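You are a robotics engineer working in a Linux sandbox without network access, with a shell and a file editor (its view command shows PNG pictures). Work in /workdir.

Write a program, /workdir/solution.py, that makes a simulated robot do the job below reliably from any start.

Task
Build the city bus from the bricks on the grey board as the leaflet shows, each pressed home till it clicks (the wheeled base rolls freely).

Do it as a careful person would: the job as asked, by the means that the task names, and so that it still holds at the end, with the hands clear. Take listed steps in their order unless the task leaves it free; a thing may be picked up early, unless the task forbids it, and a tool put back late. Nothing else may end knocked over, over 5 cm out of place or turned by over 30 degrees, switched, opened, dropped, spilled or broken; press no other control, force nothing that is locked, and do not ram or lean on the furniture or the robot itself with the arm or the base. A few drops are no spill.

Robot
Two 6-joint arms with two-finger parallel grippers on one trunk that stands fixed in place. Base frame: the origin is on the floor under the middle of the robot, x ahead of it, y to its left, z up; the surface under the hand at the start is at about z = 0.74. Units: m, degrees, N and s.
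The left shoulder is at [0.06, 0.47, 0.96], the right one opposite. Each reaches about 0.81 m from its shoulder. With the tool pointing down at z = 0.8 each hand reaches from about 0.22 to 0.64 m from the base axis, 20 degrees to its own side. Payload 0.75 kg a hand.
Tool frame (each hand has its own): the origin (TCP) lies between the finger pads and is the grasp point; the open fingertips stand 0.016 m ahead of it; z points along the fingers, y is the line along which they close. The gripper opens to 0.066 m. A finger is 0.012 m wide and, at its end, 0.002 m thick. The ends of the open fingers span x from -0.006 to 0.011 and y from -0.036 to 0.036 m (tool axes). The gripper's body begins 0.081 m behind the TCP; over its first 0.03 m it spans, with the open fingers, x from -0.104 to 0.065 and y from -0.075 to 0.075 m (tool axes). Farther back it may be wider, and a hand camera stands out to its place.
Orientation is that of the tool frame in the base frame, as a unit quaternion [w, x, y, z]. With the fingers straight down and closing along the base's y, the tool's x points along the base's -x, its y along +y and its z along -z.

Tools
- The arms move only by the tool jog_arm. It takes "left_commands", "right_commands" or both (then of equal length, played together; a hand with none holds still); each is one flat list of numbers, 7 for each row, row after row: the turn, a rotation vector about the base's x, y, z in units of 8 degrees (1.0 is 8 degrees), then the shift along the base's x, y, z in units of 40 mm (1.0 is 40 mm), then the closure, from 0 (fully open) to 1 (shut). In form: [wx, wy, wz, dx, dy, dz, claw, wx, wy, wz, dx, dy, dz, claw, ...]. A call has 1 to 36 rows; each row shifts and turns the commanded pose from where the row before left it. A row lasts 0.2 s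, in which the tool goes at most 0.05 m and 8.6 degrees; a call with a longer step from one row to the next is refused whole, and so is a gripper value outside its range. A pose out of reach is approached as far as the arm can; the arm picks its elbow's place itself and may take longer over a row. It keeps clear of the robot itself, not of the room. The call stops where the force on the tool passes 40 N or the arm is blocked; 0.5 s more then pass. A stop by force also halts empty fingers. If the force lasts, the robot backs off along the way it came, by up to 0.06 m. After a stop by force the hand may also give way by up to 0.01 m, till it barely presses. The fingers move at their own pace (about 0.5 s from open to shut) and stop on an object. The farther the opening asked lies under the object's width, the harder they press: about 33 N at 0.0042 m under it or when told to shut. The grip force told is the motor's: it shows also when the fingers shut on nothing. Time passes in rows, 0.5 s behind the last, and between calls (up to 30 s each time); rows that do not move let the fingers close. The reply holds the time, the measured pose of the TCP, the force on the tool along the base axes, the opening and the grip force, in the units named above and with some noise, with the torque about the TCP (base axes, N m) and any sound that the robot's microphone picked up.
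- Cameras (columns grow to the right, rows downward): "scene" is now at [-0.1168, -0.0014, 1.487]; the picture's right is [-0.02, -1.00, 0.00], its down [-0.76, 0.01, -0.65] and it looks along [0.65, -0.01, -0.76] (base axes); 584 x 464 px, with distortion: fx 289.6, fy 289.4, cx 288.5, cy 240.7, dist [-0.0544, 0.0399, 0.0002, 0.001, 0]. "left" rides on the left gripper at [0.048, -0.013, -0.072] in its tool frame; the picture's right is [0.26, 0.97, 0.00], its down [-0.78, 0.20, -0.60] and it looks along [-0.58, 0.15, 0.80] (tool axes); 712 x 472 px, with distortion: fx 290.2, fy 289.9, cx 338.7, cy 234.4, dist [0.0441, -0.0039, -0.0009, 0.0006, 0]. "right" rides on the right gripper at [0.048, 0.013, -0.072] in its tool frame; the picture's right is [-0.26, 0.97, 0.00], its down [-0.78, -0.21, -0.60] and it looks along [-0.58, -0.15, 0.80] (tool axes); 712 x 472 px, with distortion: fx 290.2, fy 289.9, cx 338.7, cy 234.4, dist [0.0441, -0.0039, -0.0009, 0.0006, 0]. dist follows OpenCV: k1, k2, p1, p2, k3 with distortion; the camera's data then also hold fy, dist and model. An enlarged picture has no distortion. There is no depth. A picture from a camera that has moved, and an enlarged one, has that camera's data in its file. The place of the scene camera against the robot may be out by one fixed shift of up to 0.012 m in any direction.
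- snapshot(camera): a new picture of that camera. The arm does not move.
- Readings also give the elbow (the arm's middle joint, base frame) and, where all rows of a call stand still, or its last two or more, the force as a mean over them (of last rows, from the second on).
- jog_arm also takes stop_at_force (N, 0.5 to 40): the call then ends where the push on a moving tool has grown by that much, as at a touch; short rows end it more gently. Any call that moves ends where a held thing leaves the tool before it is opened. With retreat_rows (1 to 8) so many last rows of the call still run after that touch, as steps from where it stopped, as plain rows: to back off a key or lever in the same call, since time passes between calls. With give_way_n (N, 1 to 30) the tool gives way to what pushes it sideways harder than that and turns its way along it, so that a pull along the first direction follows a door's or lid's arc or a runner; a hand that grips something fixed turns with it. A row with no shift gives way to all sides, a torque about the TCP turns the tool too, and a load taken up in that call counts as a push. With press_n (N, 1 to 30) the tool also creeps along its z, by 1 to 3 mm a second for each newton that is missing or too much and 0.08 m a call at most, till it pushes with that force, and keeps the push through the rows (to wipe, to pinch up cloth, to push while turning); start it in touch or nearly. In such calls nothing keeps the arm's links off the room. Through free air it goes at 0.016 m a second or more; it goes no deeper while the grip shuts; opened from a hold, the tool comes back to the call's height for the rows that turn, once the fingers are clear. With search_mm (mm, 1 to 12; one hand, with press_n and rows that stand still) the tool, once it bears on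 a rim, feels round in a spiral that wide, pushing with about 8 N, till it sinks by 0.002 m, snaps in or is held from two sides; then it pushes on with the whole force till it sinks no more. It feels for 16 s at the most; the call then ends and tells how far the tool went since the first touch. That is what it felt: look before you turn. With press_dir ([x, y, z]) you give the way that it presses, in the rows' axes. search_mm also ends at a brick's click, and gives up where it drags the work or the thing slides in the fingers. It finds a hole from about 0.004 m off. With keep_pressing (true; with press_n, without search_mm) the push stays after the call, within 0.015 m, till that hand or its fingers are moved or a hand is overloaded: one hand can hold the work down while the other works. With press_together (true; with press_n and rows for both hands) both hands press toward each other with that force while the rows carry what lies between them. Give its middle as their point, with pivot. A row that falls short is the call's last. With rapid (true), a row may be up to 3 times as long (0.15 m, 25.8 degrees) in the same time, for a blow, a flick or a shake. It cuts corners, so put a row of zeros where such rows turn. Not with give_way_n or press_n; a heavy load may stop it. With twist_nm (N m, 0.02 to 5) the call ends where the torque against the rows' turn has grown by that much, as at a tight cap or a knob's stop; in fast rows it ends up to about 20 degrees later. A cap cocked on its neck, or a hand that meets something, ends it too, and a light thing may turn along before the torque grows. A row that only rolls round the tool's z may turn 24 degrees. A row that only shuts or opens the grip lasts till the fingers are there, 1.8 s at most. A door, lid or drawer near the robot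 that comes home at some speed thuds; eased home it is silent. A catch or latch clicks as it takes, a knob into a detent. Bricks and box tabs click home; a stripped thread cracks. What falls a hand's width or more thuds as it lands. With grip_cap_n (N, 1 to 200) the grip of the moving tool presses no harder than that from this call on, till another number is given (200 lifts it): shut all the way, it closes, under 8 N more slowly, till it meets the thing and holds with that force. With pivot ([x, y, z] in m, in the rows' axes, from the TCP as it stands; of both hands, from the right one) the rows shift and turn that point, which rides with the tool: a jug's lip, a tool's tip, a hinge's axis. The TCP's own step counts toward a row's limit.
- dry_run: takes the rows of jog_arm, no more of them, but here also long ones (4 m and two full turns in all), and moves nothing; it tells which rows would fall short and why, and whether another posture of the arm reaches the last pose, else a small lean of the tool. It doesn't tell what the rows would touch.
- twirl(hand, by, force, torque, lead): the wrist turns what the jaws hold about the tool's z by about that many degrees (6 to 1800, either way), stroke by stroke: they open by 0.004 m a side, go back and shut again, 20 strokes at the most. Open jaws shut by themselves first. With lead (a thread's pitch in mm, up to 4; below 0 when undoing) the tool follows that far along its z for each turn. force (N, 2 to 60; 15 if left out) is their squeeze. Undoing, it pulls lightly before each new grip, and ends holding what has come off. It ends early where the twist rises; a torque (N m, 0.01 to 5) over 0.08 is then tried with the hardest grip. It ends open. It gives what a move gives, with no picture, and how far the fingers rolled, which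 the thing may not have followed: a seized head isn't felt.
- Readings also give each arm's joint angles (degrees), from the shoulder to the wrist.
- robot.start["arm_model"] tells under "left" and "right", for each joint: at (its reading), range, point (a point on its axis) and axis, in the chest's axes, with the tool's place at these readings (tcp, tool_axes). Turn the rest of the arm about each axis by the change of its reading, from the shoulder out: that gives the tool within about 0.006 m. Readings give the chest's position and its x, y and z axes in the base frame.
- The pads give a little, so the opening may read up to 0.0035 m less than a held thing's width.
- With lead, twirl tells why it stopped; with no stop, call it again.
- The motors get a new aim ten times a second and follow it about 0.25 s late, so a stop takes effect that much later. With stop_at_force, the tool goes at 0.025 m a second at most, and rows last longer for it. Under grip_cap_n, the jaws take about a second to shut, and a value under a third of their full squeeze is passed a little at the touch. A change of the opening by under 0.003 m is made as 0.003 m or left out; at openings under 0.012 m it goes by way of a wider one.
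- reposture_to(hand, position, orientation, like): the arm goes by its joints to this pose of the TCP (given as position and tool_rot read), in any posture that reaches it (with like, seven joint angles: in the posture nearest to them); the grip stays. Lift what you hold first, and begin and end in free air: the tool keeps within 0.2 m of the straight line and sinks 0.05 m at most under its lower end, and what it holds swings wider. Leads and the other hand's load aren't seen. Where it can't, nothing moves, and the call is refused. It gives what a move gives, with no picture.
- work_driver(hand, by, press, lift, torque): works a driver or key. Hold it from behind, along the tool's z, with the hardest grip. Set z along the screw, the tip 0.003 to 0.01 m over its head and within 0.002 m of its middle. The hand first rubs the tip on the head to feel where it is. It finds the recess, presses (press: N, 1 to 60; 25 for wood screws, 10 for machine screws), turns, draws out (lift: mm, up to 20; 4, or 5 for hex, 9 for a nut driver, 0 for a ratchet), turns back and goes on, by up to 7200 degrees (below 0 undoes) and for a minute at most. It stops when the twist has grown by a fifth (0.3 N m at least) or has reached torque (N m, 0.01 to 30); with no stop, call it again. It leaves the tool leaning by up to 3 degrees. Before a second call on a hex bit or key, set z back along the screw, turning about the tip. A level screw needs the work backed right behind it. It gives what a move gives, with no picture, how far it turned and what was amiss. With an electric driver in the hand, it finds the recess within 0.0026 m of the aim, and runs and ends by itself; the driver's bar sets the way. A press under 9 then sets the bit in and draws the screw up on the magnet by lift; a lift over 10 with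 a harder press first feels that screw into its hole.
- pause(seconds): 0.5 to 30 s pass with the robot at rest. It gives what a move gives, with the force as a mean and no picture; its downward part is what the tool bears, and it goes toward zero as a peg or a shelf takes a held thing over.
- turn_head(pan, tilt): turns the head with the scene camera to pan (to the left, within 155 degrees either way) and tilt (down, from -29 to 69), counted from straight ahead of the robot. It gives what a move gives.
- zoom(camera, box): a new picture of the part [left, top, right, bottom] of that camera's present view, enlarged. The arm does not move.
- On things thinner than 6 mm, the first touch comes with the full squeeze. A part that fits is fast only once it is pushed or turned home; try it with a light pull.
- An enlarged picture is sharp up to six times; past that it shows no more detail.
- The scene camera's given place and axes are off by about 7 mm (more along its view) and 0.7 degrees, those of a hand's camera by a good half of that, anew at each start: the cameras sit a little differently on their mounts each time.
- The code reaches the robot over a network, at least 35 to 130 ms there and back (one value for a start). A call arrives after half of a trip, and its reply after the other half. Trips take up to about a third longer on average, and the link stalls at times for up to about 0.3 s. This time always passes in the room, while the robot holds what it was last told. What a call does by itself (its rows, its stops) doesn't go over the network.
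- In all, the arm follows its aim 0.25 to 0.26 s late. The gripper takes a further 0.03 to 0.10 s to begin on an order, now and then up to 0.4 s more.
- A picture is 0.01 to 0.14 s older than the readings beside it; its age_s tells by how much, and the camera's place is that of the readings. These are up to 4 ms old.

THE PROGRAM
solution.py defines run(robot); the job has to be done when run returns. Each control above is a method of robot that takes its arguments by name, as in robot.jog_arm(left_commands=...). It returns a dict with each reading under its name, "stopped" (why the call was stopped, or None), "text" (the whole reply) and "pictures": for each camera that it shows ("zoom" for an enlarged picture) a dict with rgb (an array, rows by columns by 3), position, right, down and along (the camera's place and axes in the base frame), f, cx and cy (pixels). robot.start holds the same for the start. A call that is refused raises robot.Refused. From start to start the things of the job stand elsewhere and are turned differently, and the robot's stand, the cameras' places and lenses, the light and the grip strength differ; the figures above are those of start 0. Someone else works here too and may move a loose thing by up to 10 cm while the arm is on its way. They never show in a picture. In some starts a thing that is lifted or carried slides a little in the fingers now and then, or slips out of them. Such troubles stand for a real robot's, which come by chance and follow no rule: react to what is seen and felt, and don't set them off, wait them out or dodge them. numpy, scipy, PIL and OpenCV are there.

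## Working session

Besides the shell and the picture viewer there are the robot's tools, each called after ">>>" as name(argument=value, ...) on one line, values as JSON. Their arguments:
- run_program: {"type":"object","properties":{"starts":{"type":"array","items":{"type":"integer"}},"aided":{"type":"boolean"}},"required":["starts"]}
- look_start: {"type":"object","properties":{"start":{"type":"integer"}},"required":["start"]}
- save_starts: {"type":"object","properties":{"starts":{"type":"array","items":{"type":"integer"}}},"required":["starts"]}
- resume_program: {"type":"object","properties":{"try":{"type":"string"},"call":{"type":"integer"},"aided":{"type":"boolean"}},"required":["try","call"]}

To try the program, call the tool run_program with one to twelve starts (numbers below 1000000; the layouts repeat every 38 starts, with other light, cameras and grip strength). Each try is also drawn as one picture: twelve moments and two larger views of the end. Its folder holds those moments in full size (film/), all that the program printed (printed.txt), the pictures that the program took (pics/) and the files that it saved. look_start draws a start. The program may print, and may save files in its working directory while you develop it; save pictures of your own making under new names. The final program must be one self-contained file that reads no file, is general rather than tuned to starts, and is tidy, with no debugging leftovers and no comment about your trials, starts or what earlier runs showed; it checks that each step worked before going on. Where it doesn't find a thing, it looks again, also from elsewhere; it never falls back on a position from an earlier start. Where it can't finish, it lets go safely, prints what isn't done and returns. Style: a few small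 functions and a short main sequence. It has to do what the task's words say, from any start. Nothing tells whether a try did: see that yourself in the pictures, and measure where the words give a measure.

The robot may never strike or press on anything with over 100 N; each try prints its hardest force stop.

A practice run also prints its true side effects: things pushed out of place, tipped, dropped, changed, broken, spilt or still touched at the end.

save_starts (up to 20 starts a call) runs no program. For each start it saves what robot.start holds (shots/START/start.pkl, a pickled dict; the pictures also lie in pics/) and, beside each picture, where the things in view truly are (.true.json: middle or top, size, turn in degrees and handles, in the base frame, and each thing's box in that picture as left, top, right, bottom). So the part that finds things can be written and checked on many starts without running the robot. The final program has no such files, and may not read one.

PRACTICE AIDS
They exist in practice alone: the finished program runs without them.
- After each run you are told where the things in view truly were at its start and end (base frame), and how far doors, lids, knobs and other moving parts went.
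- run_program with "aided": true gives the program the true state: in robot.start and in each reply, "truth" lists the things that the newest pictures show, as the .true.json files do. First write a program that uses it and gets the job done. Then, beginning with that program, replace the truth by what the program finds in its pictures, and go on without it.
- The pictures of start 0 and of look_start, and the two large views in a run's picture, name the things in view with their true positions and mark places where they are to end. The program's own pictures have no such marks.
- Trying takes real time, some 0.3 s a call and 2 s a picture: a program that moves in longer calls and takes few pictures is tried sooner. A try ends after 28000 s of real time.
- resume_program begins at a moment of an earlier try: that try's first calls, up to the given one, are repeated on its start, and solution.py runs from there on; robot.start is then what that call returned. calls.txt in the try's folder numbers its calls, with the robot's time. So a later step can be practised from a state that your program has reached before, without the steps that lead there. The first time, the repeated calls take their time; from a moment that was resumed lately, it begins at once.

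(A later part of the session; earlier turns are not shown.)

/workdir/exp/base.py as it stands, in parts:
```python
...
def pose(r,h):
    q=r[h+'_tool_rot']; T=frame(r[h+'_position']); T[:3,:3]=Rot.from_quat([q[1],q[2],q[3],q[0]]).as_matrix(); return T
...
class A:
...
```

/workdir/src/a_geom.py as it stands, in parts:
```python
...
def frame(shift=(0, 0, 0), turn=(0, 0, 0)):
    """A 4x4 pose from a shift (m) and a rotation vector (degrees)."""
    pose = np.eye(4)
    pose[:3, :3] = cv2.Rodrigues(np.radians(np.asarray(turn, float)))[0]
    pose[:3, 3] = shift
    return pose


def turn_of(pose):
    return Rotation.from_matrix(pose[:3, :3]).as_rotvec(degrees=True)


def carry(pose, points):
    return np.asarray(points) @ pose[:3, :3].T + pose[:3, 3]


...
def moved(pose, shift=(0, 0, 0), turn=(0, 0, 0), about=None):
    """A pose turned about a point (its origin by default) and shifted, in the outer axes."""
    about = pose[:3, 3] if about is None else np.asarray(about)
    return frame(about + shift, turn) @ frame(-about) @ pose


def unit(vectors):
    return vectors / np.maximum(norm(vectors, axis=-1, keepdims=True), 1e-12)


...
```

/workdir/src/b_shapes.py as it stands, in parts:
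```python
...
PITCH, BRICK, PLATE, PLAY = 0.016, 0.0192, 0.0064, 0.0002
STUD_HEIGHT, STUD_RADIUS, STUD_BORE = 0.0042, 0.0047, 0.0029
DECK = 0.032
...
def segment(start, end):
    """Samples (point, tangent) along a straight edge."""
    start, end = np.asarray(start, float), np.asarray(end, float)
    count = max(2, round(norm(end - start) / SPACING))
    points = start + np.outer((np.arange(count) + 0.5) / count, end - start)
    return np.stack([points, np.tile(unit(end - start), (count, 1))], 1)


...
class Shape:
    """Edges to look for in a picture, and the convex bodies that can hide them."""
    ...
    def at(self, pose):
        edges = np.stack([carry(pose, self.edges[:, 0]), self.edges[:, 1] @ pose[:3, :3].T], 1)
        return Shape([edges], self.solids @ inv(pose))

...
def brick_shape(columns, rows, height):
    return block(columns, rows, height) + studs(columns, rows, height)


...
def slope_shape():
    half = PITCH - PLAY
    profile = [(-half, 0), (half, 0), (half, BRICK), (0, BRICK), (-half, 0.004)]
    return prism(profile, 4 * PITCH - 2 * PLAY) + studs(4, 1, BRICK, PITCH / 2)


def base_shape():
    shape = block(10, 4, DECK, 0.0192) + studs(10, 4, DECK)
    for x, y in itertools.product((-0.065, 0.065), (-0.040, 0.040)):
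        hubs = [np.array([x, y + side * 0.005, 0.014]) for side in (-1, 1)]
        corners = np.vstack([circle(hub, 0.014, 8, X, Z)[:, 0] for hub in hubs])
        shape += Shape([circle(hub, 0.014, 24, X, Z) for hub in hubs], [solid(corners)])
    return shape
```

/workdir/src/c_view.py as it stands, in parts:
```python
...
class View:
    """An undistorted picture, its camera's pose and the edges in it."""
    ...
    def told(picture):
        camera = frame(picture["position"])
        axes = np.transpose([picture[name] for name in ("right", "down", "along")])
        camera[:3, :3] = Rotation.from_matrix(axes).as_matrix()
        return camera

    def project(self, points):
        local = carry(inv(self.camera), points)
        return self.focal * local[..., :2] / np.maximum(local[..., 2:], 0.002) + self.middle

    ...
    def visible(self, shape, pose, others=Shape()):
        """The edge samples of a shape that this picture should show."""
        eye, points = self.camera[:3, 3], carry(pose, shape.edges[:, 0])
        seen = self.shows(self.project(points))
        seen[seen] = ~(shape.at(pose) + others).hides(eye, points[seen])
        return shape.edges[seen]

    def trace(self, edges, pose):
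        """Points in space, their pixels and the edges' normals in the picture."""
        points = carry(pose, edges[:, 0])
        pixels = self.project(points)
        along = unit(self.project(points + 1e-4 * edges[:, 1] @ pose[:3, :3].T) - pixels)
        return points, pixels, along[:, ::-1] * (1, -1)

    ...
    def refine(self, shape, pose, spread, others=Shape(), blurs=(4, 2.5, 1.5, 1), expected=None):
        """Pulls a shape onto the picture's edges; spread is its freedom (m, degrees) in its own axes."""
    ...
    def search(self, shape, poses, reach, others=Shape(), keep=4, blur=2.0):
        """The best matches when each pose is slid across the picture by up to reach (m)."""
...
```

View /workdir/tmp/a.png

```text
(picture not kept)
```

```bash
cd /workdir
cat > t5.py <<'EOF'
exec(open('dev.py').read())
sys.path.insert(0,'exp'); import base
np.set_printoptions(precision=2, suppress=True, linewidth=200)
class Kin:
    def __init__(s,m,chest):
        k=[0,1,3,4,5,6]; s.at=np.array(m['at'])[k]; s.pt=np.array(m['point'])[k]+chest; s.ax=unit(np.array(m['axis'])[k]); s.rng=np.array(m['range'])[k]
        s.T=frame(np.array(m['tcp'])+chest); s.T[:3,:3]=Rotation.from_matrix(np.array(m['tool_axes']).T).as_matrix()
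    def fk(s,q):
        T=np.eye(4); P=[];A=[]
        for p,a,d in zip(s.pt,s.ax,q-s.at):
            P.append(carry(T,p)); A.append(T[:3,:3]@a); T=T@frame(p,a*d)@frame(-p)
        T=T@s.T; A=np.array(A)
        return T,np.vstack([np.cross(A,T[:3,3]-np.array(P)).T,A.T])
    def ik(s,T,q):
        q=np.array(q,float)
        for i in range(10):
            F,J=s.fk(q); d,w=gap(F,T); q+=np.degrees(np.linalg.solve(J,np.r_[d,np.radians(w)]))
        return q
D={'left':[],'right':[]}
for run in('004','005'):
    L=pickle.load(open(f'runs/{run}_start0/log.pkl','rb')); st=L[0]['r']
    K={h:Kin(st['arm_model'][h],np.array(st['chest position'])) for h in D}
    for l in L:
        if l['kind']!='move' or l['r']['stopped']: continue
        h=l['h']; r=l['r']; q=np.array(r[h+'_joint angles'])[[0,1,3,4,5,6]]; T,J=K[h].fk(q); d,w=gap(T,base.pose(r,h))
        qr=K[h].ik(base.pose(r,h),q); qc=K[h].ik(l['cmd'],q); tau=J.T@np.r_[r.get(h+'_mean force',r[h+'_wrist_force']),r[h+'_moment']]
        D[h].append((qc-qr,tau))
        if run=='005' or h=='left': print(h[0],q.round(),'fk',d*1000,w,'lag',qc-qr,'tau',tau)
for h in D:
    a=np.array(D[h])
    for j in range(6):
        c=np.polyfit(np.radians(a[:,0,j]),a[:,1,j],1); print(h,j,c,np.corrcoef(a[:,0,j],a[:,1,j])[0,1].round(2))
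EOF
python3 t5.py
```

```text
l [ 50.  13. 110.   1.  57. -39.] fk [ 0.27  0.38 -0.34] [ 0.16 -0.04  0.13] lag [ 0.21  0.58  0.58 -0.98 -1.31  0.47] tau [ 0.24 -1.41 -1.18 -0.    0.09 -0.03]
l [ 50.  21. 113.   1.  46. -39.] fk [ 0.03  0.54 -0.25] [0.08 0.03 0.02] lag [ 0.25  0.73  0.17 -1.3  -1.05  0.89] tau [ 0.2  -1.91 -1.56 -0.04 -0.07 -0.04]
l [ 50.  12. 108.   1.  62. -39.] fk [ 0.12 -0.43  0.09] [-0.09 -0.08 -0.01] lag [ 0.28 -0.79 -0.26 -1.23 -0.69  0.77] tau [-0.06  2.73  1.31  0.04 -0.63  0.  ]
l [40. 35. 71. -0. 74. 65.] fk [ 0.16  0.08 -0.15] [-0.   -0.04  0.01] lag [-0.08  0.97 -1.84  0.26  0.92  0.25] tau [-0.3   1.02  4.17 -0.04  2.75 -0.02]
l [40. 40. 75. -0. 65. 65.] fk [ 0.4  -0.37  0.29] [-0.07 -0.05  0.04] lag [-0.08  1.11 -1.21  0.22  0.39  0.23] tau [ 0.28 -2.47 -1.58  0.18 -0.02  0.01]
l [40. 37. 69. -0. 76. 65.] fk [0.38 0.33 0.12] [-0.04 -0.11  0.12] lag [-0.05 -1.06 -1.42  0.28  0.81  0.17] tau [ 0.07  3.46  1.21  0.08 -0.85 -0.  ]
l [ 38.  18. 100.  -1.  63. 124.] fk [-0.09 -0.1  -0.82] [ 0.12  0.11 -0.05] lag [-0.51 -0.9   0.    1.07 -0.69 -0.74] tau [ 0.23  0.27 -3.29  0.14 -2.24  0.  ]
l [ 38.  23. 104.  -1.  53. 124.] fk [-0.17 -0.38 -0.23] [-0.   -0.05  0.02] lag [-0.55  0.96 -0.2   1.18 -0.84 -1.16] tau [-0.18 -1.87 -1.39 -0.04  0.05  0.01]
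l [ 38.  18.  99.  -1.  65. 124.] fk [ 0.57 -0.24 -0.  ] [-0.02  0.02 -0.01] lag [-0.44 -1.16  0.06  1.11 -0.83 -0.99] tau [ 0.19  2.47  0.78  0.04 -0.83 -0.03]
l [ 21.  10. 112.   1.  60. -39.] fk [ 0.24  0.22 -0.44] [ 0.02  0.09 -0.04] lag [ 0.31 -0.54  0.18 -1.05 -1.3   0.92] tau [ 0.09  0.21 -3.2   0.03 -2.06 -0.02]
l [ 21.  16. 116.   1.  48. -39.] fk [0.57 0.29 0.11] [-0.05 -0.08  0.05] lag [ 0.34  1.04  0.04 -1.17 -1.45  1.19] tau [ 0.24 -1.63 -1.37 -0.02  0.02 -0.06]
l [ 21.  10. 111.   1.  62. -39.] fk [ 0.06 -0.21 -0.42] [-0.03  0.06  0.09] lag [ 0.35 -0.87  0.11 -1.1  -1.25  0.97] tau [ 0.05  1.77  0.34  0.03 -0.87  0.01]
l [27. 48. 54.  0. 78. 33.] fk [ 0.37 -0.55  0.49] [-0.08 -0.06  0.01] lag [ 0.15  1.46 -2.98 -0.52  1.56  0.3 ] tau [ 0.06  1.56  4.51  0.06  3.38 -0.04]
l [27. 53. 57.  0. 70. 33.] fk [ 0.39  0.28 -0.11] [-0.08  0.05 -0.02] lag [ 0.15  1.05 -1.45 -0.48  0.53  0.35] tau [-0.12 -2.17 -1.05  0.02  0.21 -0.01]
l [27. 48. 49.  0. 85. 33.] fk [ 0.54  0.43 -0.12] [ 0.02  0.07 -0.02] lag [ 0.14 -0.69 -2.59 -0.39  1.24  0.21] tau [-0.27  3.26  1.07  0.   -0.86  0.01]
l [ 20.  47.  57.   1.  79. -50.] fk [ 0.51 -0.11  0.4 ] [-0.05 -0.06  0.04] lag [ 0.2  -1.57 -0.13 -0.87 -0.9   0.43] tau [-0.48 -0.55 -5.13 -0.11 -4.37  0.06]
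l [ 20.  49.  61.   1.  71. -50.] fk [ 0.29 -0.34  0.28] [-0.1  -0.03  0.03] lag [ 0.19  0.62 -0.29 -0.93 -1.04  0.46] tau [ 0.16 -1.23 -0.42  0.05  0.37  0.  ]
l [ 20.  45.  54.   1.  84. -50.] fk [ 0.   -0.   -0.47] [0.03 0.1  0.13] lag [ 0.18 -1.6  -1.06 -0.86 -0.42  0.42] tau [-0.12  3.11  0.58 -0.14 -1.28 -0.02]
l [49. 22. 83.  0. 76. 48.] fk [0.46 0.21 0.24] [ 0.01 -0.09 -0.  ] lag [-0.32 -0.96  0.08  0.11  0.06  0.11] tau [ 0.06  0.37 -3.29  0.07 -2.91 -0.04]
l [58. 30. 72. -0. 78. 57.] fk [ 0.38 -0.06  0.26] [-0.02 -0.04 -0.1 ] lag [-0.44  1.04 -1.54  0.16  0.47  0.1 ] tau [-0.31  0.67  3.51 -0.2   2.56 -0.02]
l [ 57.  31.  70.   1.  80. -33.] fk [ 0.32 -0.05 -0.35] [-0.04  0.04 -0.03] lag [ 0.1   0.12 -0.33 -0.88 -0.54  0.1 ] tau [-0.16 -0.03  1.63 -0.16  1.31 -0.  ]
l [ 57.  31.  70.   1.  80. -33.] fk [ 0.32 -0.05 -0.35] [-0.04  0.04 -0.03] lag [ 0.1   0.12 -0.33 -0.88 -0.54  0.1 ] tau [ 0.03 -0.01  1.06 -0.09  1.02  0.01]
r [ 20. -29. 128.   0.  80.  20.] fk [ 0.24 -0.11 -0.53] [ 0.04 -0.02 -0.02] lag [-0.11 -0.    0.76 -0.31 -0.27 -0.17] tau [ 0.13 -0.47 -2.83  0.04 -1.8   0.02]
l [56. 54. 54. -0. 73. 56.] fk [-0.03 -0.3  -0.15] [-0.05  0.01 -0.06] lag [-0.18  1.36 -2.74  0.1   1.44  0.14] tau [0.18 1.79 4.75 0.14 3.55 0.02]
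l [56. 54. 54. -0. 73. 56.] fk [-0.21  0.12 -0.65] [ 0.03  0.06 -0.06] lag [-0.17  1.35 -2.71  0.1   1.43  0.15] tau [ 0.04  1.74  4.56  0.11  3.41 -0.01]
l [56. 54. 54.  0. 73. 56.] fk [ 0.12 -0.13  0.34] [ 0.   -0.07 -0.06] lag [-0.19  1.32 -2.65  0.1   1.4  -0.1 ] tau [ 0.11  1.54  4.07 -0.07  3.09 -0.06]
l [56. 54. 53.  0. 73. 56.] fk [ 0.16 -0.14 -0.12] [-0.02 -0.01 -0.06] lag [-0.17  0.85 -1.82  0.04  0.71 -0.06] tau [0.11 1.64 4.44 0.14 3.35 0.02]
l [56. 54. 53. -0. 73. 56.] fk [ 0.16 -0.31 -0.12] [-0.02 -0.05 -0.03] lag [-0.18  0.84 -1.99  0.17  1.12 -0.12] tau [-0.23 -0.94 -0.36  0.01  0.3   0.04]
l [56. 54. 53. -0. 73. 56.] fk [-0.04 -0.41 -0.32] [-0.02 -0.05 -0.03] lag [-0.21  0.83 -2.01  0.17  1.15 -0.14] tau [ 0.02 -0.38  0.53 -0.12  0.65 -0.02]
l [56. 51. 43.  0. 88. 56.] fk [-0.09 -0.21  0.2 ] [-0.05  0.07 -0.06] lag [-0.16 -0.97 -1.73 -0.05  0.73 -0.04] tau [ 0.15  2.96  1.06 -0.05 -0.73  0.03]
l [ 20. -29. 128.   0.  80.  19.] fk [ 0.31 -0.18 -0.04] [ 0.04 -0.02 -0.04] lag [ 0.62 -0.15  0.56 -0.44 -0.27  0.81] tau [ 0.02 -0.11 -2.53 -0.03 -1.98  0.02]
r [56. 54. 52. -0. 73. 56.] fk [-0.11  0.29 -0.4 ] [0.02 0.07 0.03] lag [-0.07  0.8  -1.58  0.07  0.68  0.03] tau [-0.17  1.71  4.39  0.02  3.27  0.01]
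r [56. 54. 52. -0. 73. 56.] fk [-0.14  0.3  -0.21] [0.02 0.07 0.03] lag [-0.07  0.72 -1.47  0.07  0.66  0.02] tau [-0.03  1.93  4.71  0.11  3.5   0.01]
r [56. 54. 52. -0. 73. 56.] fk [-0.14  0.3  -0.31] [0.02 0.07 0.03] lag [-0.07  0.71 -1.48  0.07  0.67  0.02] tau [ 0.09  0.57  2.41 -0.06  2.12 -0.04]
r [56. 54. 52. -0. 73. 56.] fk [-0.42 -0.11 -0.91] [-0.06  0.13  0.03] lag [-0.07  0.7  -1.48  0.07  0.69  0.02] tau [-0.   -0.03  1.39 -0.06  1.42  0.  ]
r [56. 54. 52. -0. 73. 56.] fk [-0.26  0.22 -0.02] [0.02 0.07 0.03] lag [-0.08  0.67 -1.44  0.07  0.68  0.02] tau [ 0.04  0.01  1.48 -0.09  1.5  -0.02]
r [56. 54. 52. -0. 73. 56.] fk [-0.26  0.22 -0.12] [0.02 0.07 0.03] lag [-0.08  0.66 -1.44  0.07  0.69  0.02] tau [ 0.05  0.18  1.57 -0.04  1.4  -0.04]
r [56. 52. 42. -0. 88. 56.] fk [-0.55 -0.08 -0.68] [-0.04  0.06  0.05] lag [-0.1  -1.29 -1.07  0.21  0.42  0.  ] tau [ 0.09  2.89  0.61  0.01 -1.17  0.03]
r [ 20. -29. 128.   0.  81.  20.] fk [-0.01  0.15 -0.4 ] [ 0.04  0.1  -0.01] lag [ 0.54  0.05  0.91 -0.36 -0.59  0.6 ] tau [ 0.02 -0.16 -2.35 -0.02 -1.72  0.03]
r [ 41.  57.  37.  -8.  94. 131.] fk [-0.01 -0.04  0.25] [ 0.04 -0.02  0.06] lag [-0.15  0.59 -1.58  0.9   0.2   0.09] tau [-0.45  2.75  5.12  0.2   4.36 -0.03]
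r [ 41.  21. 103.  -0.  57.  61.] fk [-0.07  0.16  0.01] [-0.02 -0.03  0.06] lag [-0.21 -0.58 -0.45  0.39  0.26 -0.34] tau [ 0.49  0.24 -3.59  0.12 -2.23 -0.02]
r [ 47.  51.  56.  -1.  74. 107.] fk [ 0.02 -0.39 -0.52] [-0.04 -0.01 -0.03] lag [-0.23  0.14 -0.83  0.88  0.06 -0.23] tau [ 0.1   2.15  4.93  0.05  3.45 -0.03]
r [49. 33. 92. -0. 56. 70.] fk [ 0.43 -0.15  0.27] [ 0.09 -0.1   0.07] lag [ 0.02 -0.73 -0.98  0.58  0.67 -0.7 ] tau [-0.42  0.65 -3.59 -0.08 -2.52  0.05]
r [ 20. -29. 128.   0.  81.  20.] fk [ 0.03  0.13 -0.14] [-0.06  0.01  0.09] lag [ 0.62  0.18  0.84 -0.43 -0.51  0.46] tau [-0.07 -0.16 -2.93 -0.09 -2.1   0.03]
l [38. 16. 89.  0. 74. 38.] fk [ 0.06 -0.09 -0.52] [ 0.09  0.08 -0.07] lag [ 0.12  0.78 -0.93 -0.35  0.27  0.33] tau [-0.23  1.19  4.13 -0.01  2.2   0.05]
l [ 46.  12. 120.   0.  48.  46.] fk [-0.1  -0.13 -0.26] [ 0.07 -0.07 -0.04] lag [-0.25  0.43 -0.79 -0.13 -0.2  -0.16] tau [-0.35  0.52 -3.   -0.06 -1.81  0.04]
l [ 20. -29. 129.   0.  81.  20.] fk [ 0.13 -0.2  -0.16] [-0.01 -0.04 -0.01] lag [ 0.65  0.3  -0.09 -0.48 -0.53  0.61] tau [ 0.34  0.8   0.62  0.17 -0.8  -0.04]
r [56. 54. 54. -0. 72. 56.] fk [0.53 0.13 0.41] [0.1  0.01 0.01] lag [ 0.19  1.6  -3.21  0.07  1.52  0.17] tau [-0.21  1.95  4.84  0.04  3.53 -0.02]
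r [56. 56. 54. -0. 70. 56.] fk [ 0.12 -0.29 -0.67] [-0.03  0.07  0.01] lag [ 0.17  1.42 -2.53  0.1   1.18  0.14] tau [-0.08 -0.69  0.88  0.07  1.34  0.03]
r [56. 56. 54. -0. 70. 56.] fk [0.48 0.24 0.46] [ 0.08 -0.05 -0.11] lag [ 0.16  1.58 -2.62  0.13  1.26  0.  ] tau [-0.05 -2.05 -1.04  0.05  0.13 -0.  ]
r [56. 57. 54. -0. 69. 56.] fk [ 0.34 -0.41 -0.11] [ 0.    0.01 -0.11] lag [ 0.19  1.58 -2.73  0.13  1.37  0.02] tau [-0.23 -1.89 -0.87 -0.02  0.21 -0.01]
r [56. 57. 54. -0. 69. 56.] fk [ 0.29 -0.22 -0.02] [-0.01  0.01 -0.01] lag [ 0.17  1.24 -2.62  0.14  1.19  0.  ] tau [ 0.04 -0.13  1.89  0.07  2.01  0.02]
r [56. 58. 54. -0. 68. 56.] fk [ 0.19 -0.01 -0.05] [ 0.02 -0.05 -0.01] lag [ 0.14  1.46 -2.66  0.17  1.18 -0.04] tau [ 0.02 -1.52  1.45  0.07  2.11  0.05]
r [56. 58. 54. -0. 68. 56.] fk [-0.01 -0.35 -0.54] [-0.06  0.01 -0.02] lag [ 0.14  1.83 -2.6   0.17  0.74 -0.15] tau [-0.36 -2.8   2.57 -0.03  3.77  0.06]
r [56. 58. 54. -0. 68. 56.] fk [0.28 0.03 0.35] [ 0.02 -0.05 -0.04] lag [ 0.14  2.2  -2.56  0.17  0.33 -0.26] tau [-0.37 -5.13  2.34 -0.02  4.59  0.08]
r [56. 58. 54. -0. 68. 56.] fk [0.38 0.13 0.35] [ 0.02 -0.05 -0.15] lag [ 0.15  2.59 -2.53  0.17 -0.09 -0.38] tau [-0.07 -8.09  0.41  0.07  4.35  0.03]
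r [56. 58. 54. -0. 68. 56.] fk [0.39 0.04 0.25] [ 0.05 -0.1  -0.05] lag [ 0.14  3.08 -2.74  0.2  -0.22 -0.39] tau [ -0.1  -11.38  -2.45   0.03   3.28   0.04]
r [56. 58. 54. -0. 68. 56.] fk [0.49 0.14 0.15] [ 0.05 -0.1  -0.05] lag [ 0.14  3.48 -2.74  0.2  -0.61 -0.39] tau [ -0.1  -12.17  -0.69   0.05   5.34   0.04]
left 0 [5.98 0.  ] 0.15
left 1 [-44.92   0.71] -0.44
left 2 [-100.53   -1.21] -0.7
left 3 [1.86 0.01] 0.23
left 4 [68.79  0.17] 0.58
left 5 [-0.69 -0.  ] -0.2
right 0 [ 6.95 -0.01] 0.17
right 1 [-136.82    0.75] -0.8
right 2 [-44.37  -0.14] -0.4
right 3 [-1.43 -0.  ] -0.14
right 4 [34.76  1.08] 0.31
right 5 [-0.  0.] -0.0
```

```bash
cd /workdir; python3 - <<'EOF'
s=open('src/b_shapes.py').read()
s=s.replace("(-half, 0.004)]","(-half, 0.0064)]").replace("y + side * 0.005, 0.014","y + side * 0.0065, 0.014")
s+='''def finger_shape(width):
    """The two fingers in the tool's frame: the edges of their tips, and a generous hull."""
    rims = [((8.0, 0, 16.5), (-1.66, 0, 16.45)), ((-1.66, 0, 16.45), (-14.8, 3.62, -20)),
            ((7.93, 1.9, 17.13), (13.0, 12.64, -8))]
    hull = [(9.5, -1, 18), (9.5, 3, 18), (-3, -1, 18), (-3, 3, 18), (-27, 5, -50), (-27, 24, -50),
            (36, 3, -30), (36, 21, -30), (38, 4, -42), (38, 24, -42), (33, 5, -65), (-27, 5, -65), (33, 26, -65)]
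    sides = [lambda p, s=s: (np.array(p) / 1000 + Y * width / 2) * (1, s, 1) for s in (-1, 1)]
    return Shape([segment(*side(rim)) for side in sides for rim in rims]), [side(hull) for side in sides]


'''
open('src/b_shapes.py','w').write(s)
EOF
cat > src/d_arm.py <<'EOF'
# ---------------------------------------------------------------- arms

OPEN = 0.066
TIP = np.array([0.0033, 0, 0.0165])
DOWN = np.diag([-1.0, 1, -1, 1])
JOINTS = [0, 1, 3, 4, 5, 6]


class Arm:
    """One arm. Poses are true ones: the readings, corrected by what its camera has seen."""

    def __init__(self, robot, side):
        self.robot, self.side, self.reply = robot, side, robot.start
        self.aim, self.claw = self.reading(), 0.0
        self.error = np.eye(4)
        self.lens = robot.start["pictures"][side]
        self.mount = inv(self.aim) @ View.told(self.lens)

    def reading(self):
        pose = frame(self.reply[self.side + "_position"])
        pose[:3, :3] = Rotation.from_quat(np.roll(self.reply[self.side + "_tool_rot"], -1)).as_matrix()
        return pose

    def pose(self):
        return self.reading() @ self.error

    def width(self):
        return self.reply[self.side + "_width"]

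    def rows_to(self, aim, step):
        shift, turn = gap(self.aim, aim)
        count = int(max(1, np.ceil(norm(shift) / step), np.ceil(norm(turn) / 8)))
        self.aim = aim
        return [[*(turn / 8 / count), *(shift / 0.04 / count), self.claw]] * count

    def play(self, rows, **options):
        for first in range(0, len(rows), 36):
            commands = {self.side + "_commands": np.ravel(rows[first:first + 36]).tolist()}
            self.reply = self.robot.jog_arm(**commands, **options)
            if self.reply["stopped"]:
                self.aim = self.reading()
                return False
        return True

    def still(self, count=1):
        return [[0, 0, 0, 0, 0, 0, self.claw]] * count

    def travel(self, *poses, step=0.035):
        return self.play([row for pose in poses for row in self.rows_to(pose @ inv(self.error), step)] + self.still())

    def corrected(self, pose):
        return moved(self.aim, *gap(self.reading(), pose @ inv(self.error)))

    def nudge(self, pose, step=0.004, **options):
        return self.play(self.rows_to(self.corrected(pose), step) + self.still(), **options)

    def settle(self, pose):
        """Comes down on a pose always the same way, so that the joints' friction acts alike each time."""
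        aim = self.corrected(pose)
        aside = unit(np.cross(Z, aim[:3, 3] - (0.06, 0.47 if self.side == "left" else -0.47, 0)))
        rows = self.rows_to(moved(aim, 0.018 * Z + 0.004 * aside), 0.03) + self.still()
        rows += self.rows_to(moved(aim, 0.012 * Z), 0.03) + self.rows_to(aim, 0.006)
        return self.play(rows + self.still())

    def grip(self, width):
        self.claw = 1 - width / OPEN
        self.play(self.still(2))

    def look(self, box=None):
        height, width = self.lens["rgb"].shape[:2]
        picture = self.robot.zoom(camera=self.side, box=box or [0, 0, width, height])["pictures"]["zoom"]
        view = View(picture, self.pose() @ self.mount)
        for hull in finger_shape(self.width())[1]:
            pixels = view.project(carry(self.pose(), hull))
            cv2.fillConvexPoly(view.covered, cv2.convexHull(pixels.astype(np.int32)), 1)
        return view

    def calibrate(self):
        """Finds how the camera sits on the hand, from where it sees the open fingers."""
        view = View(self.robot.zoom(camera=self.side, box=[160, 80, 540, 332])["pictures"]["zoom"], self.mount)
        fingers = finger_shape(self.width())[0]
        trials = view.search(fingers, [frame(depth * Z) for depth in np.arange(-0.012, 0.013, 0.001)], 0.014)
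        pose, score = max((view.refine(fingers, trial, [0.01] * 3 + [0.3] * 3) for trial in trials), key=lambda fit: fit[1])
        self.mount = inv(pose) @ self.mount
        return pose, score


EOF
cat > exp/dbg.py <<'EOF'
import pickle, time
np.set_printoptions(precision=2, suppress=True, linewidth=220)
LOG=[]
def mm(T): return '%s %s'%(T[:3,3]*1000,turn_of(T))
def keep(tag,view,*fits):
    LOG.append(dict(tag=tag,png=cv2.imencode('.png',view.rgb)[1],f=view.focal,middle=view.middle,camera=view.camera.copy(),covered=cv2.imencode('.png',view.covered)[1],fits=fits))
    im=view.rgb[:,:,::-1].copy(); im[view.covered>0]=im[view.covered>0]//2+np.uint8([60,0,60])
    for i,(sh,P) in enumerate(fits):
        e=view.visible(sh,P,sum((s.at(p) for j,(s,p) in enumerate(fits) if j!=i),Shape()))
        if len(e):
            for p in view.trace(e,P)[1].round().astype(int): im[min(p[1],im.shape[0]-1),min(p[0],im.shape[1]-1)]=[(0,255,0),(255,255,0),(255,0,255)][i%3]
    cv2.imwrite('v%03d_%s.jpg'%(len(LOG)-1,tag),im,[cv2.IMWRITE_JPEG_QUALITY,92])
def extra(r): return {k:v for k,v in r.items() if not k.startswith(('left_','right_','chest','head','text','truth','pictures','right joints','left joints'))}
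def state(a): r=a.reply; return 'F %s w %.1f g %s %s'%(r.get(a.side+'_mean force',r[a.side+'_wrist_force']),a.width()*1000,r[a.side+'_finger_force'],extra(r))
def tpose(t): return frame((*t['centre'][:2],t['foot_top_z'][0]),(0,0,t['yaw']+(90 if 'slope' in t['name'] else 0)))
FREE=[.01,.01,.01,4,4,4]
def find(view,sh,T,reach,others=Shape(),wide=False,sp=FREE):
    poses=[moved(T,(0,0,dz),(0,0,a)) for a in(-4,-2,0,2,4) for dz in (-.006,0,.006)] if wide else [T]
    return max([view.refine(sh,p,sp,others,expected=T) for p in view.search(sh,poses,reach,others,keep=4 if wide else 2)],key=lambda r:r[1])
def anchor(a,seen,true): a.error=inv(a.reading())@true@inv(seen)@a.pose()
def facing(T,G,want):
    c=[G,frame(turn=(0,0,180))@G]
    return max(c,key=lambda g:-(T@g)[:3,0]@np.array([np.cos(np.radians(want)),np.sin(np.radians(want)),0]))
def pick(a,sh,T,level,top,yaw=0,opening=0.03,want=0,x=0):
    G=facing(T,frame((x,0,level),(0,0,yaw))@DOWN@frame(-TIP),want)
    a.claw=0
    a.travel(moved(T@G,Z*0.09)); v=a.look(); P,s=find(v,sh,T,0.025,wide=True); keep('far',v,(sh,P)); anchor(a,P,T); print('far',round(s,2),mm(a.error)); P=T
    up=frame(Z*(top-level+0.003))
    a.claw=1-opening/OPEN
    for i in range(5):
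        a.settle(P@up@G); v=a.look(); P,s=find(v,sh,P,0.005); e=inv(P@up@G)@a.pose(); print('  hover',round(s,2),mm(e))
        if norm(e[:2,3])<0.0006: break
    keep('hover',v,(sh,P))
    a.nudge(P@G); v=a.look(); P,s=find(v,sh,P,0.004); print('  down',round(s,2),mm(inv(P@G)@a.pose()),state(a)); keep('down',v,(sh,P))
    a.grip(0); v=a.look(); P,s=find(v,sh,P,0.004); print('  shut',round(s,2),mm(inv(P@G)@a.pose()),state(a)); keep('shut',v,(sh,P))
    H=inv(a.pose())@P
    a.travel(moved(a.pose(),Z*0.11)); v=a.look(); P,s=find(v,sh,a.pose()@H,0.004); print('  up',round(s,2),mm(inv(P@G)@a.pose()),state(a)); keep('up',v,(sh,P))
    return inv(a.pose())@P
def both(a,sh,H,bus,B,tag,reach=0.004):
    v=a.look([100,0,600,331]); P,s=find(v,sh,a.pose()@H,0.003); B,sb=find(v,bus,B,reach,sh.at(P)); keep(tag,v,(sh,P),(bus,B))
    return inv(a.pose())@P,B,'%.2f %.2f'%(s,sb)
def hover(a,sh,H,bus,B,slot,off=(0,0)):
    a.travel(moved(B@slot@inv(H),Z*0.07)); v=a.look(); P,s=find(v,bus,B,0.007,sh.at(a.pose()@H),wide=True); keep('bus',v,(bus,P),(sh,a.pose()@H)); anchor(a,P,B); print('bus',round(s,2),mm(a.error))
    goal=frame((*off,STUD_HEIGHT+0.003))@slot
    for i in range(8):
        a.settle(B@frame(Z*(0.010 if i==0 else 0))@goal@inv(H)); H,B,s=both(a,sh,H,bus,B,'hover'); e=inv(B@goal)@a.pose()@H; print('  hover',s,mm(e),'B',mm(B))
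        if norm(e[:2,3])<0.0004 and norm(turn_of(e))<0.6 and i>1: break
    return H,B
EOF
cat > exp/e4.py <<'EOF'
def run(robot):
  try:
    th=[t for t in robot.start['truth'] if 'size' in t]
    a=Arm(robot,'right'); P,s=a.calibrate(); print('calib',mm(P),s)
    sh=brick_shape(8,1,BRICK); bus=base_shape(); B=tpose(th[0])@frame(turn=(0,0,180))
    H=pick(a,sh,tpose(th[1])@frame(turn=(0,0,180)),0.006,BRICK+STUD_HEIGHT,want=-60)
    slot=frame((-PITCH,-1.5*PITCH,DECK))
    H,B=hover(a,sh,H,bus,B,slot)
    for i in range(18):
        ok=a.play(a.rows_to(moved(a.aim,-Z*0.0015),0.002)+a.still(2)); H,B,s=both(a,sh,H,bus,B,'press'); print(i,s,mm(inv(B@slot)@a.pose()@H),'B',B[:3,3]*1000,'H',H[:3,3]*1000,state(a))
        if not ok: break
    P=a.pose()@H; a.grip(0.026); a.travel(moved(a.pose(),Z*0.08)); a.grip(OPEN)
    H,B,s=both(a,sh,inv(a.pose())@P,bus,B,'end'); print('end',s,mm(inv(B@slot)@a.pose()@H))
  finally: pickle.dump(LOG,open('log.pkl','wb'))
EOF
cat src/*.py exp/dbg.py exp/e4.py > solution.py
```

```text
(no output)
```

>>> run_program(starts=[0], aided=true)

```text
start 0: the program crashed; ended at 76 s after 77 calls; force stops 0; side effects: none; picture: runs/006_start0/film.png
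truly, at the start (base frame, m): black wheeled base middle [0.511, -0.263, 0.764], turned -176.0 degrees; blue one-by-eight brick middle [0.361, -0.309, 0.758], turned 98.0 degrees; blue one-by-eight brick middle [0.304, 0.181, 0.758], turned -88.0 degrees; red two-by-four sloped brick middle [0.439, -0.16, 0.758], turned 71.0 degrees; yellow one-by-four window frame middle [0.285, -0.324, 0.767], turned 88.0 degrees; yellow one-by-four window frame middle [0.454, 0.139, 0.767], turned -155.0 degrees; white one-by-four window frame middle [0.387, 0.216, 0.767], turned -95.0 degrees; white one-by-four window frame middle [0.401, 0.338, 0.767], turned -59.0 degrees; red four-by-four building plate middle [0.558, 0.212, 0.751], turned 6.0 degrees; red four-by-four building plate middle [0.39, -0.466, 0.745], turned -99.0 degrees; yellow one-by-two brick middle [0.574, 0.278, 0.758], turned 110.0 degrees; toy wheel middle [0.443, -0.228, 0.76], turned to 0.0 degrees (shut 0.0, open 360.0); toy wheel middle [0.449, -0.308, 0.76], turned to 0.0 degrees (shut 0.0, open 360.0); toy wheel middle [0.573, -0.218, 0.76], turned to 0.0 degrees (shut 0.0, open 360.0); building board middle [0.435, -0.02, 0.743], turned -90.0 degrees; toy wheel middle [0.579, -0.298, 0.76], turned to 0.0 degrees (shut 0.0, open 360.0)
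truly, at the end (base frame, m): black wheeled base middle [0.512, -0.263, 0.764], turned -176.0 degrees; blue one-by-eight brick middle [0.497, -0.288, 0.79], turned -176.0 degrees; blue one-by-eight brick middle [0.304, 0.182, 0.758], turned -88.0 degrees; red two-by-four sloped brick middle [0.439, -0.16, 0.758], turned 71.0 degrees; yellow one-by-four window frame middle [0.285, -0.324, 0.767], turned 88.0 degrees; yellow one-by-four window frame middle [0.454, 0.139, 0.767], turned -155.0 degrees; white one-by-four window frame middle [0.387, 0.216, 0.767], turned -95.0 degrees; white one-by-four window frame middle [0.401, 0.338, 0.767], turned -59.0 degrees; red four-by-four building plate middle [0.558, 0.212, 0.751], turned 6.0 degrees; red four-by-four building plate middle [0.39, -0.466, 0.745], turned -99.0 degrees; yellow one-by-two brick middle [0.574, 0.278, 0.758], turned 110.0 degrees; toy wheel middle [0.45, -0.308, 0.76], turned to -3.1 degrees (shut 0.0, open 360.0); toy wheel middle [0.579, -0.298, 0.76], turned to -7.1 degrees (shut 0.0, open 360.0); toy wheel middle [0.444, -0.228, 0.76], turned to -4.7 degrees (shut 0.0, open 360.0); toy wheel middle [0.573, -0.218, 0.76], turned to -2.9 degrees (shut 0.0, open 360.0); building board middle [0.435, -0.02, 0.743], turned -90.0 degrees
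truly, parts that move: toy wheel turns from 0 (shut) to 360 (open) degrees: 0 at the start, -0.1 to 0 on the way, -0.1 at the end; toy wheel turns from 0 (shut) to 360 (open) degrees: 0 at the start, -0.1 to 0 on the way, -0.1 at the end; toy wheel turns from 0 (shut) to 360 (open) degrees: 0 at the start, -4 to 0 on the way, -2.9 at the end; toy wheel turns from 0 (shut) to 360 (open) degrees: 0 at the start, -7.1 to 0 on the way, -7.1 at the end; toy wheel turns from 0 (shut) to 360 (open) degrees: -1.4 at the start, -5.6 to -1.4 on the way, -3.1 at the end; toy wheel turns from 0 (shut) to 360 (open) degrees: -1.4 at the start, -4.7 to -1.1 on the way, -4.7 at the end; toy wheel turns from 0 (shut) to 360 (open) degrees: -3.2 at the start, -9 to -3.2 on the way, -9 at the end; toy wheel turns from 0 (shut) to 360 (open) degrees: -3.2 at the start, -5.5 to -3.2 on the way, -5.5 at the end
.01] F [-4.11, -2.25, 12.58] w 14.8 g 33.1 {'stopped': None, 't': 54.7}
7 0.77 0.80 [-0.09 -0.09  3.44] [ 0.1  -0.33 -0.05] B [ 517.57 -260.23  747.32] H [ 7.27 -0.02 20.92] F [-1.43, -1.07, 13.0] w 14.8 g 33.2 {'stopped': None, 't': 56.2}
8 0.77 0.80 [-0.05 -0.09  3.22] [ 0.16 -0.36 -0.04] B [ 518.57 -260.11  747.43] H [ 7.25 -0.02 20.94] F [-5.62, -2.83, 15.75] w 14.8 g 32.9 {'stopped': None, 't': 57.8}
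9 0.77 0.80 [-0.03 -0.07  3.14] [ 0.25 -0.4  -0.04] B [ 519.87 -259.57  747.46] H [ 7.29 -0.03 20.89] F [1.22, 0.11, 15.74] w 14.8 g 33.2 {'stopped': None, 't': 59.3}
10 0.77 0.80 [-0.04 -0.07  2.9 ] [ 0.33 -0.54 -0.03] B [ 520.68 -259.69  747.3 ] H [ 7.3  -0.02 20.87] F [-1.83, -0.75, 17.7] w 14.8 g 32.6 {'stopped': None, 't': 60.9}
11 0.77 0.78 [-0.04 -0.07  2.64] [ 0.3  -0.67 -0.03] B [ 521.49 -259.48  747.57] H [ 7.31 -0.02 20.85] F [-3.19, -1.51, 18.26] w 14.8 g 32.9 {'stopped': None, 't': 62.5}
12 0.77 0.78 [ 0.01 -0.06  0.59] [ 0.25 -0.44  0.01] B [ 521.61 -259.64  747.44] H [ 7.31 -0.03 20.84] F [-2.68, -1.39, 18.07] w 14.8 g 33.2 {'stopped': None, 't': 64.0}
13 0.77 0.78 [ 0.04 -0.06  0.57] [ 0.3  -0.47  0.03] B [ 522.14 -259.55  747.43] H [ 7.28 -0.03 20.87] F [-3.77, -2.23, 19.69] w 14.8 g 33.5 {'stopped': None, 't': 65.6}
14 0.76 0.77 [ 0.02 -0.08  0.51] [ 0.28 -0.38 -0.  ] B [ 523.01 -259.17  747.52] H [ 7.33 -0.05 20.78] F [-2.74, -1.5, 20.21] w 14.8 g 32.7 {'stopped': None, 't': 67.2}
15 0.77 0.77 [ 0.04 -0.08  0.51] [ 0.31 -0.45  0.02] B [ 523.48 -259.2   747.39] H [ 7.34 -0.05 20.79] F [-1.53, -1.14, 20.91] w 14.8 g 32.8 {'stopped': None, 't': 68.7}
16 0.78 0.76 [ 0.05 -0.07  0.24] [ 0.26 -0.18  0.01] B [ 524.13 -259.38  747.44] H [ 7.35 -0.05 20.72] F [-5.47, -3.15, 22.32] w 14.8 g 33.4 {'stopped': None, 't': 70.2, 'heard': 'click'}
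17 0.77 0.76 [ 0.05 -0.07  0.24] [ 0.27 -0.22  0.  ] B [ 525.34 -259.04  747.52] H [ 7.39 -0.06 20.63] F [-4.89, -2.98, 24.39] w 14.8 g 33.0 {'stopped': None, 't': 71.8}
end 0.77 0.56 [-0.6   0.17  0.92] [ 0.91  1.12 -0.04]
Traceback (most recent call last):
  File "solution.py", line 432, in run
    finally: pickle.dump(LOG,open('log.pkl','wb'))
             ~~~~~~~~~~~^^^^^^^^^^^^^^^^^^^^^^^^^^
_pickle.PicklingError: Can't pickle <class '<run_path>.Shape'>: import of module '<run_path>' failed
```

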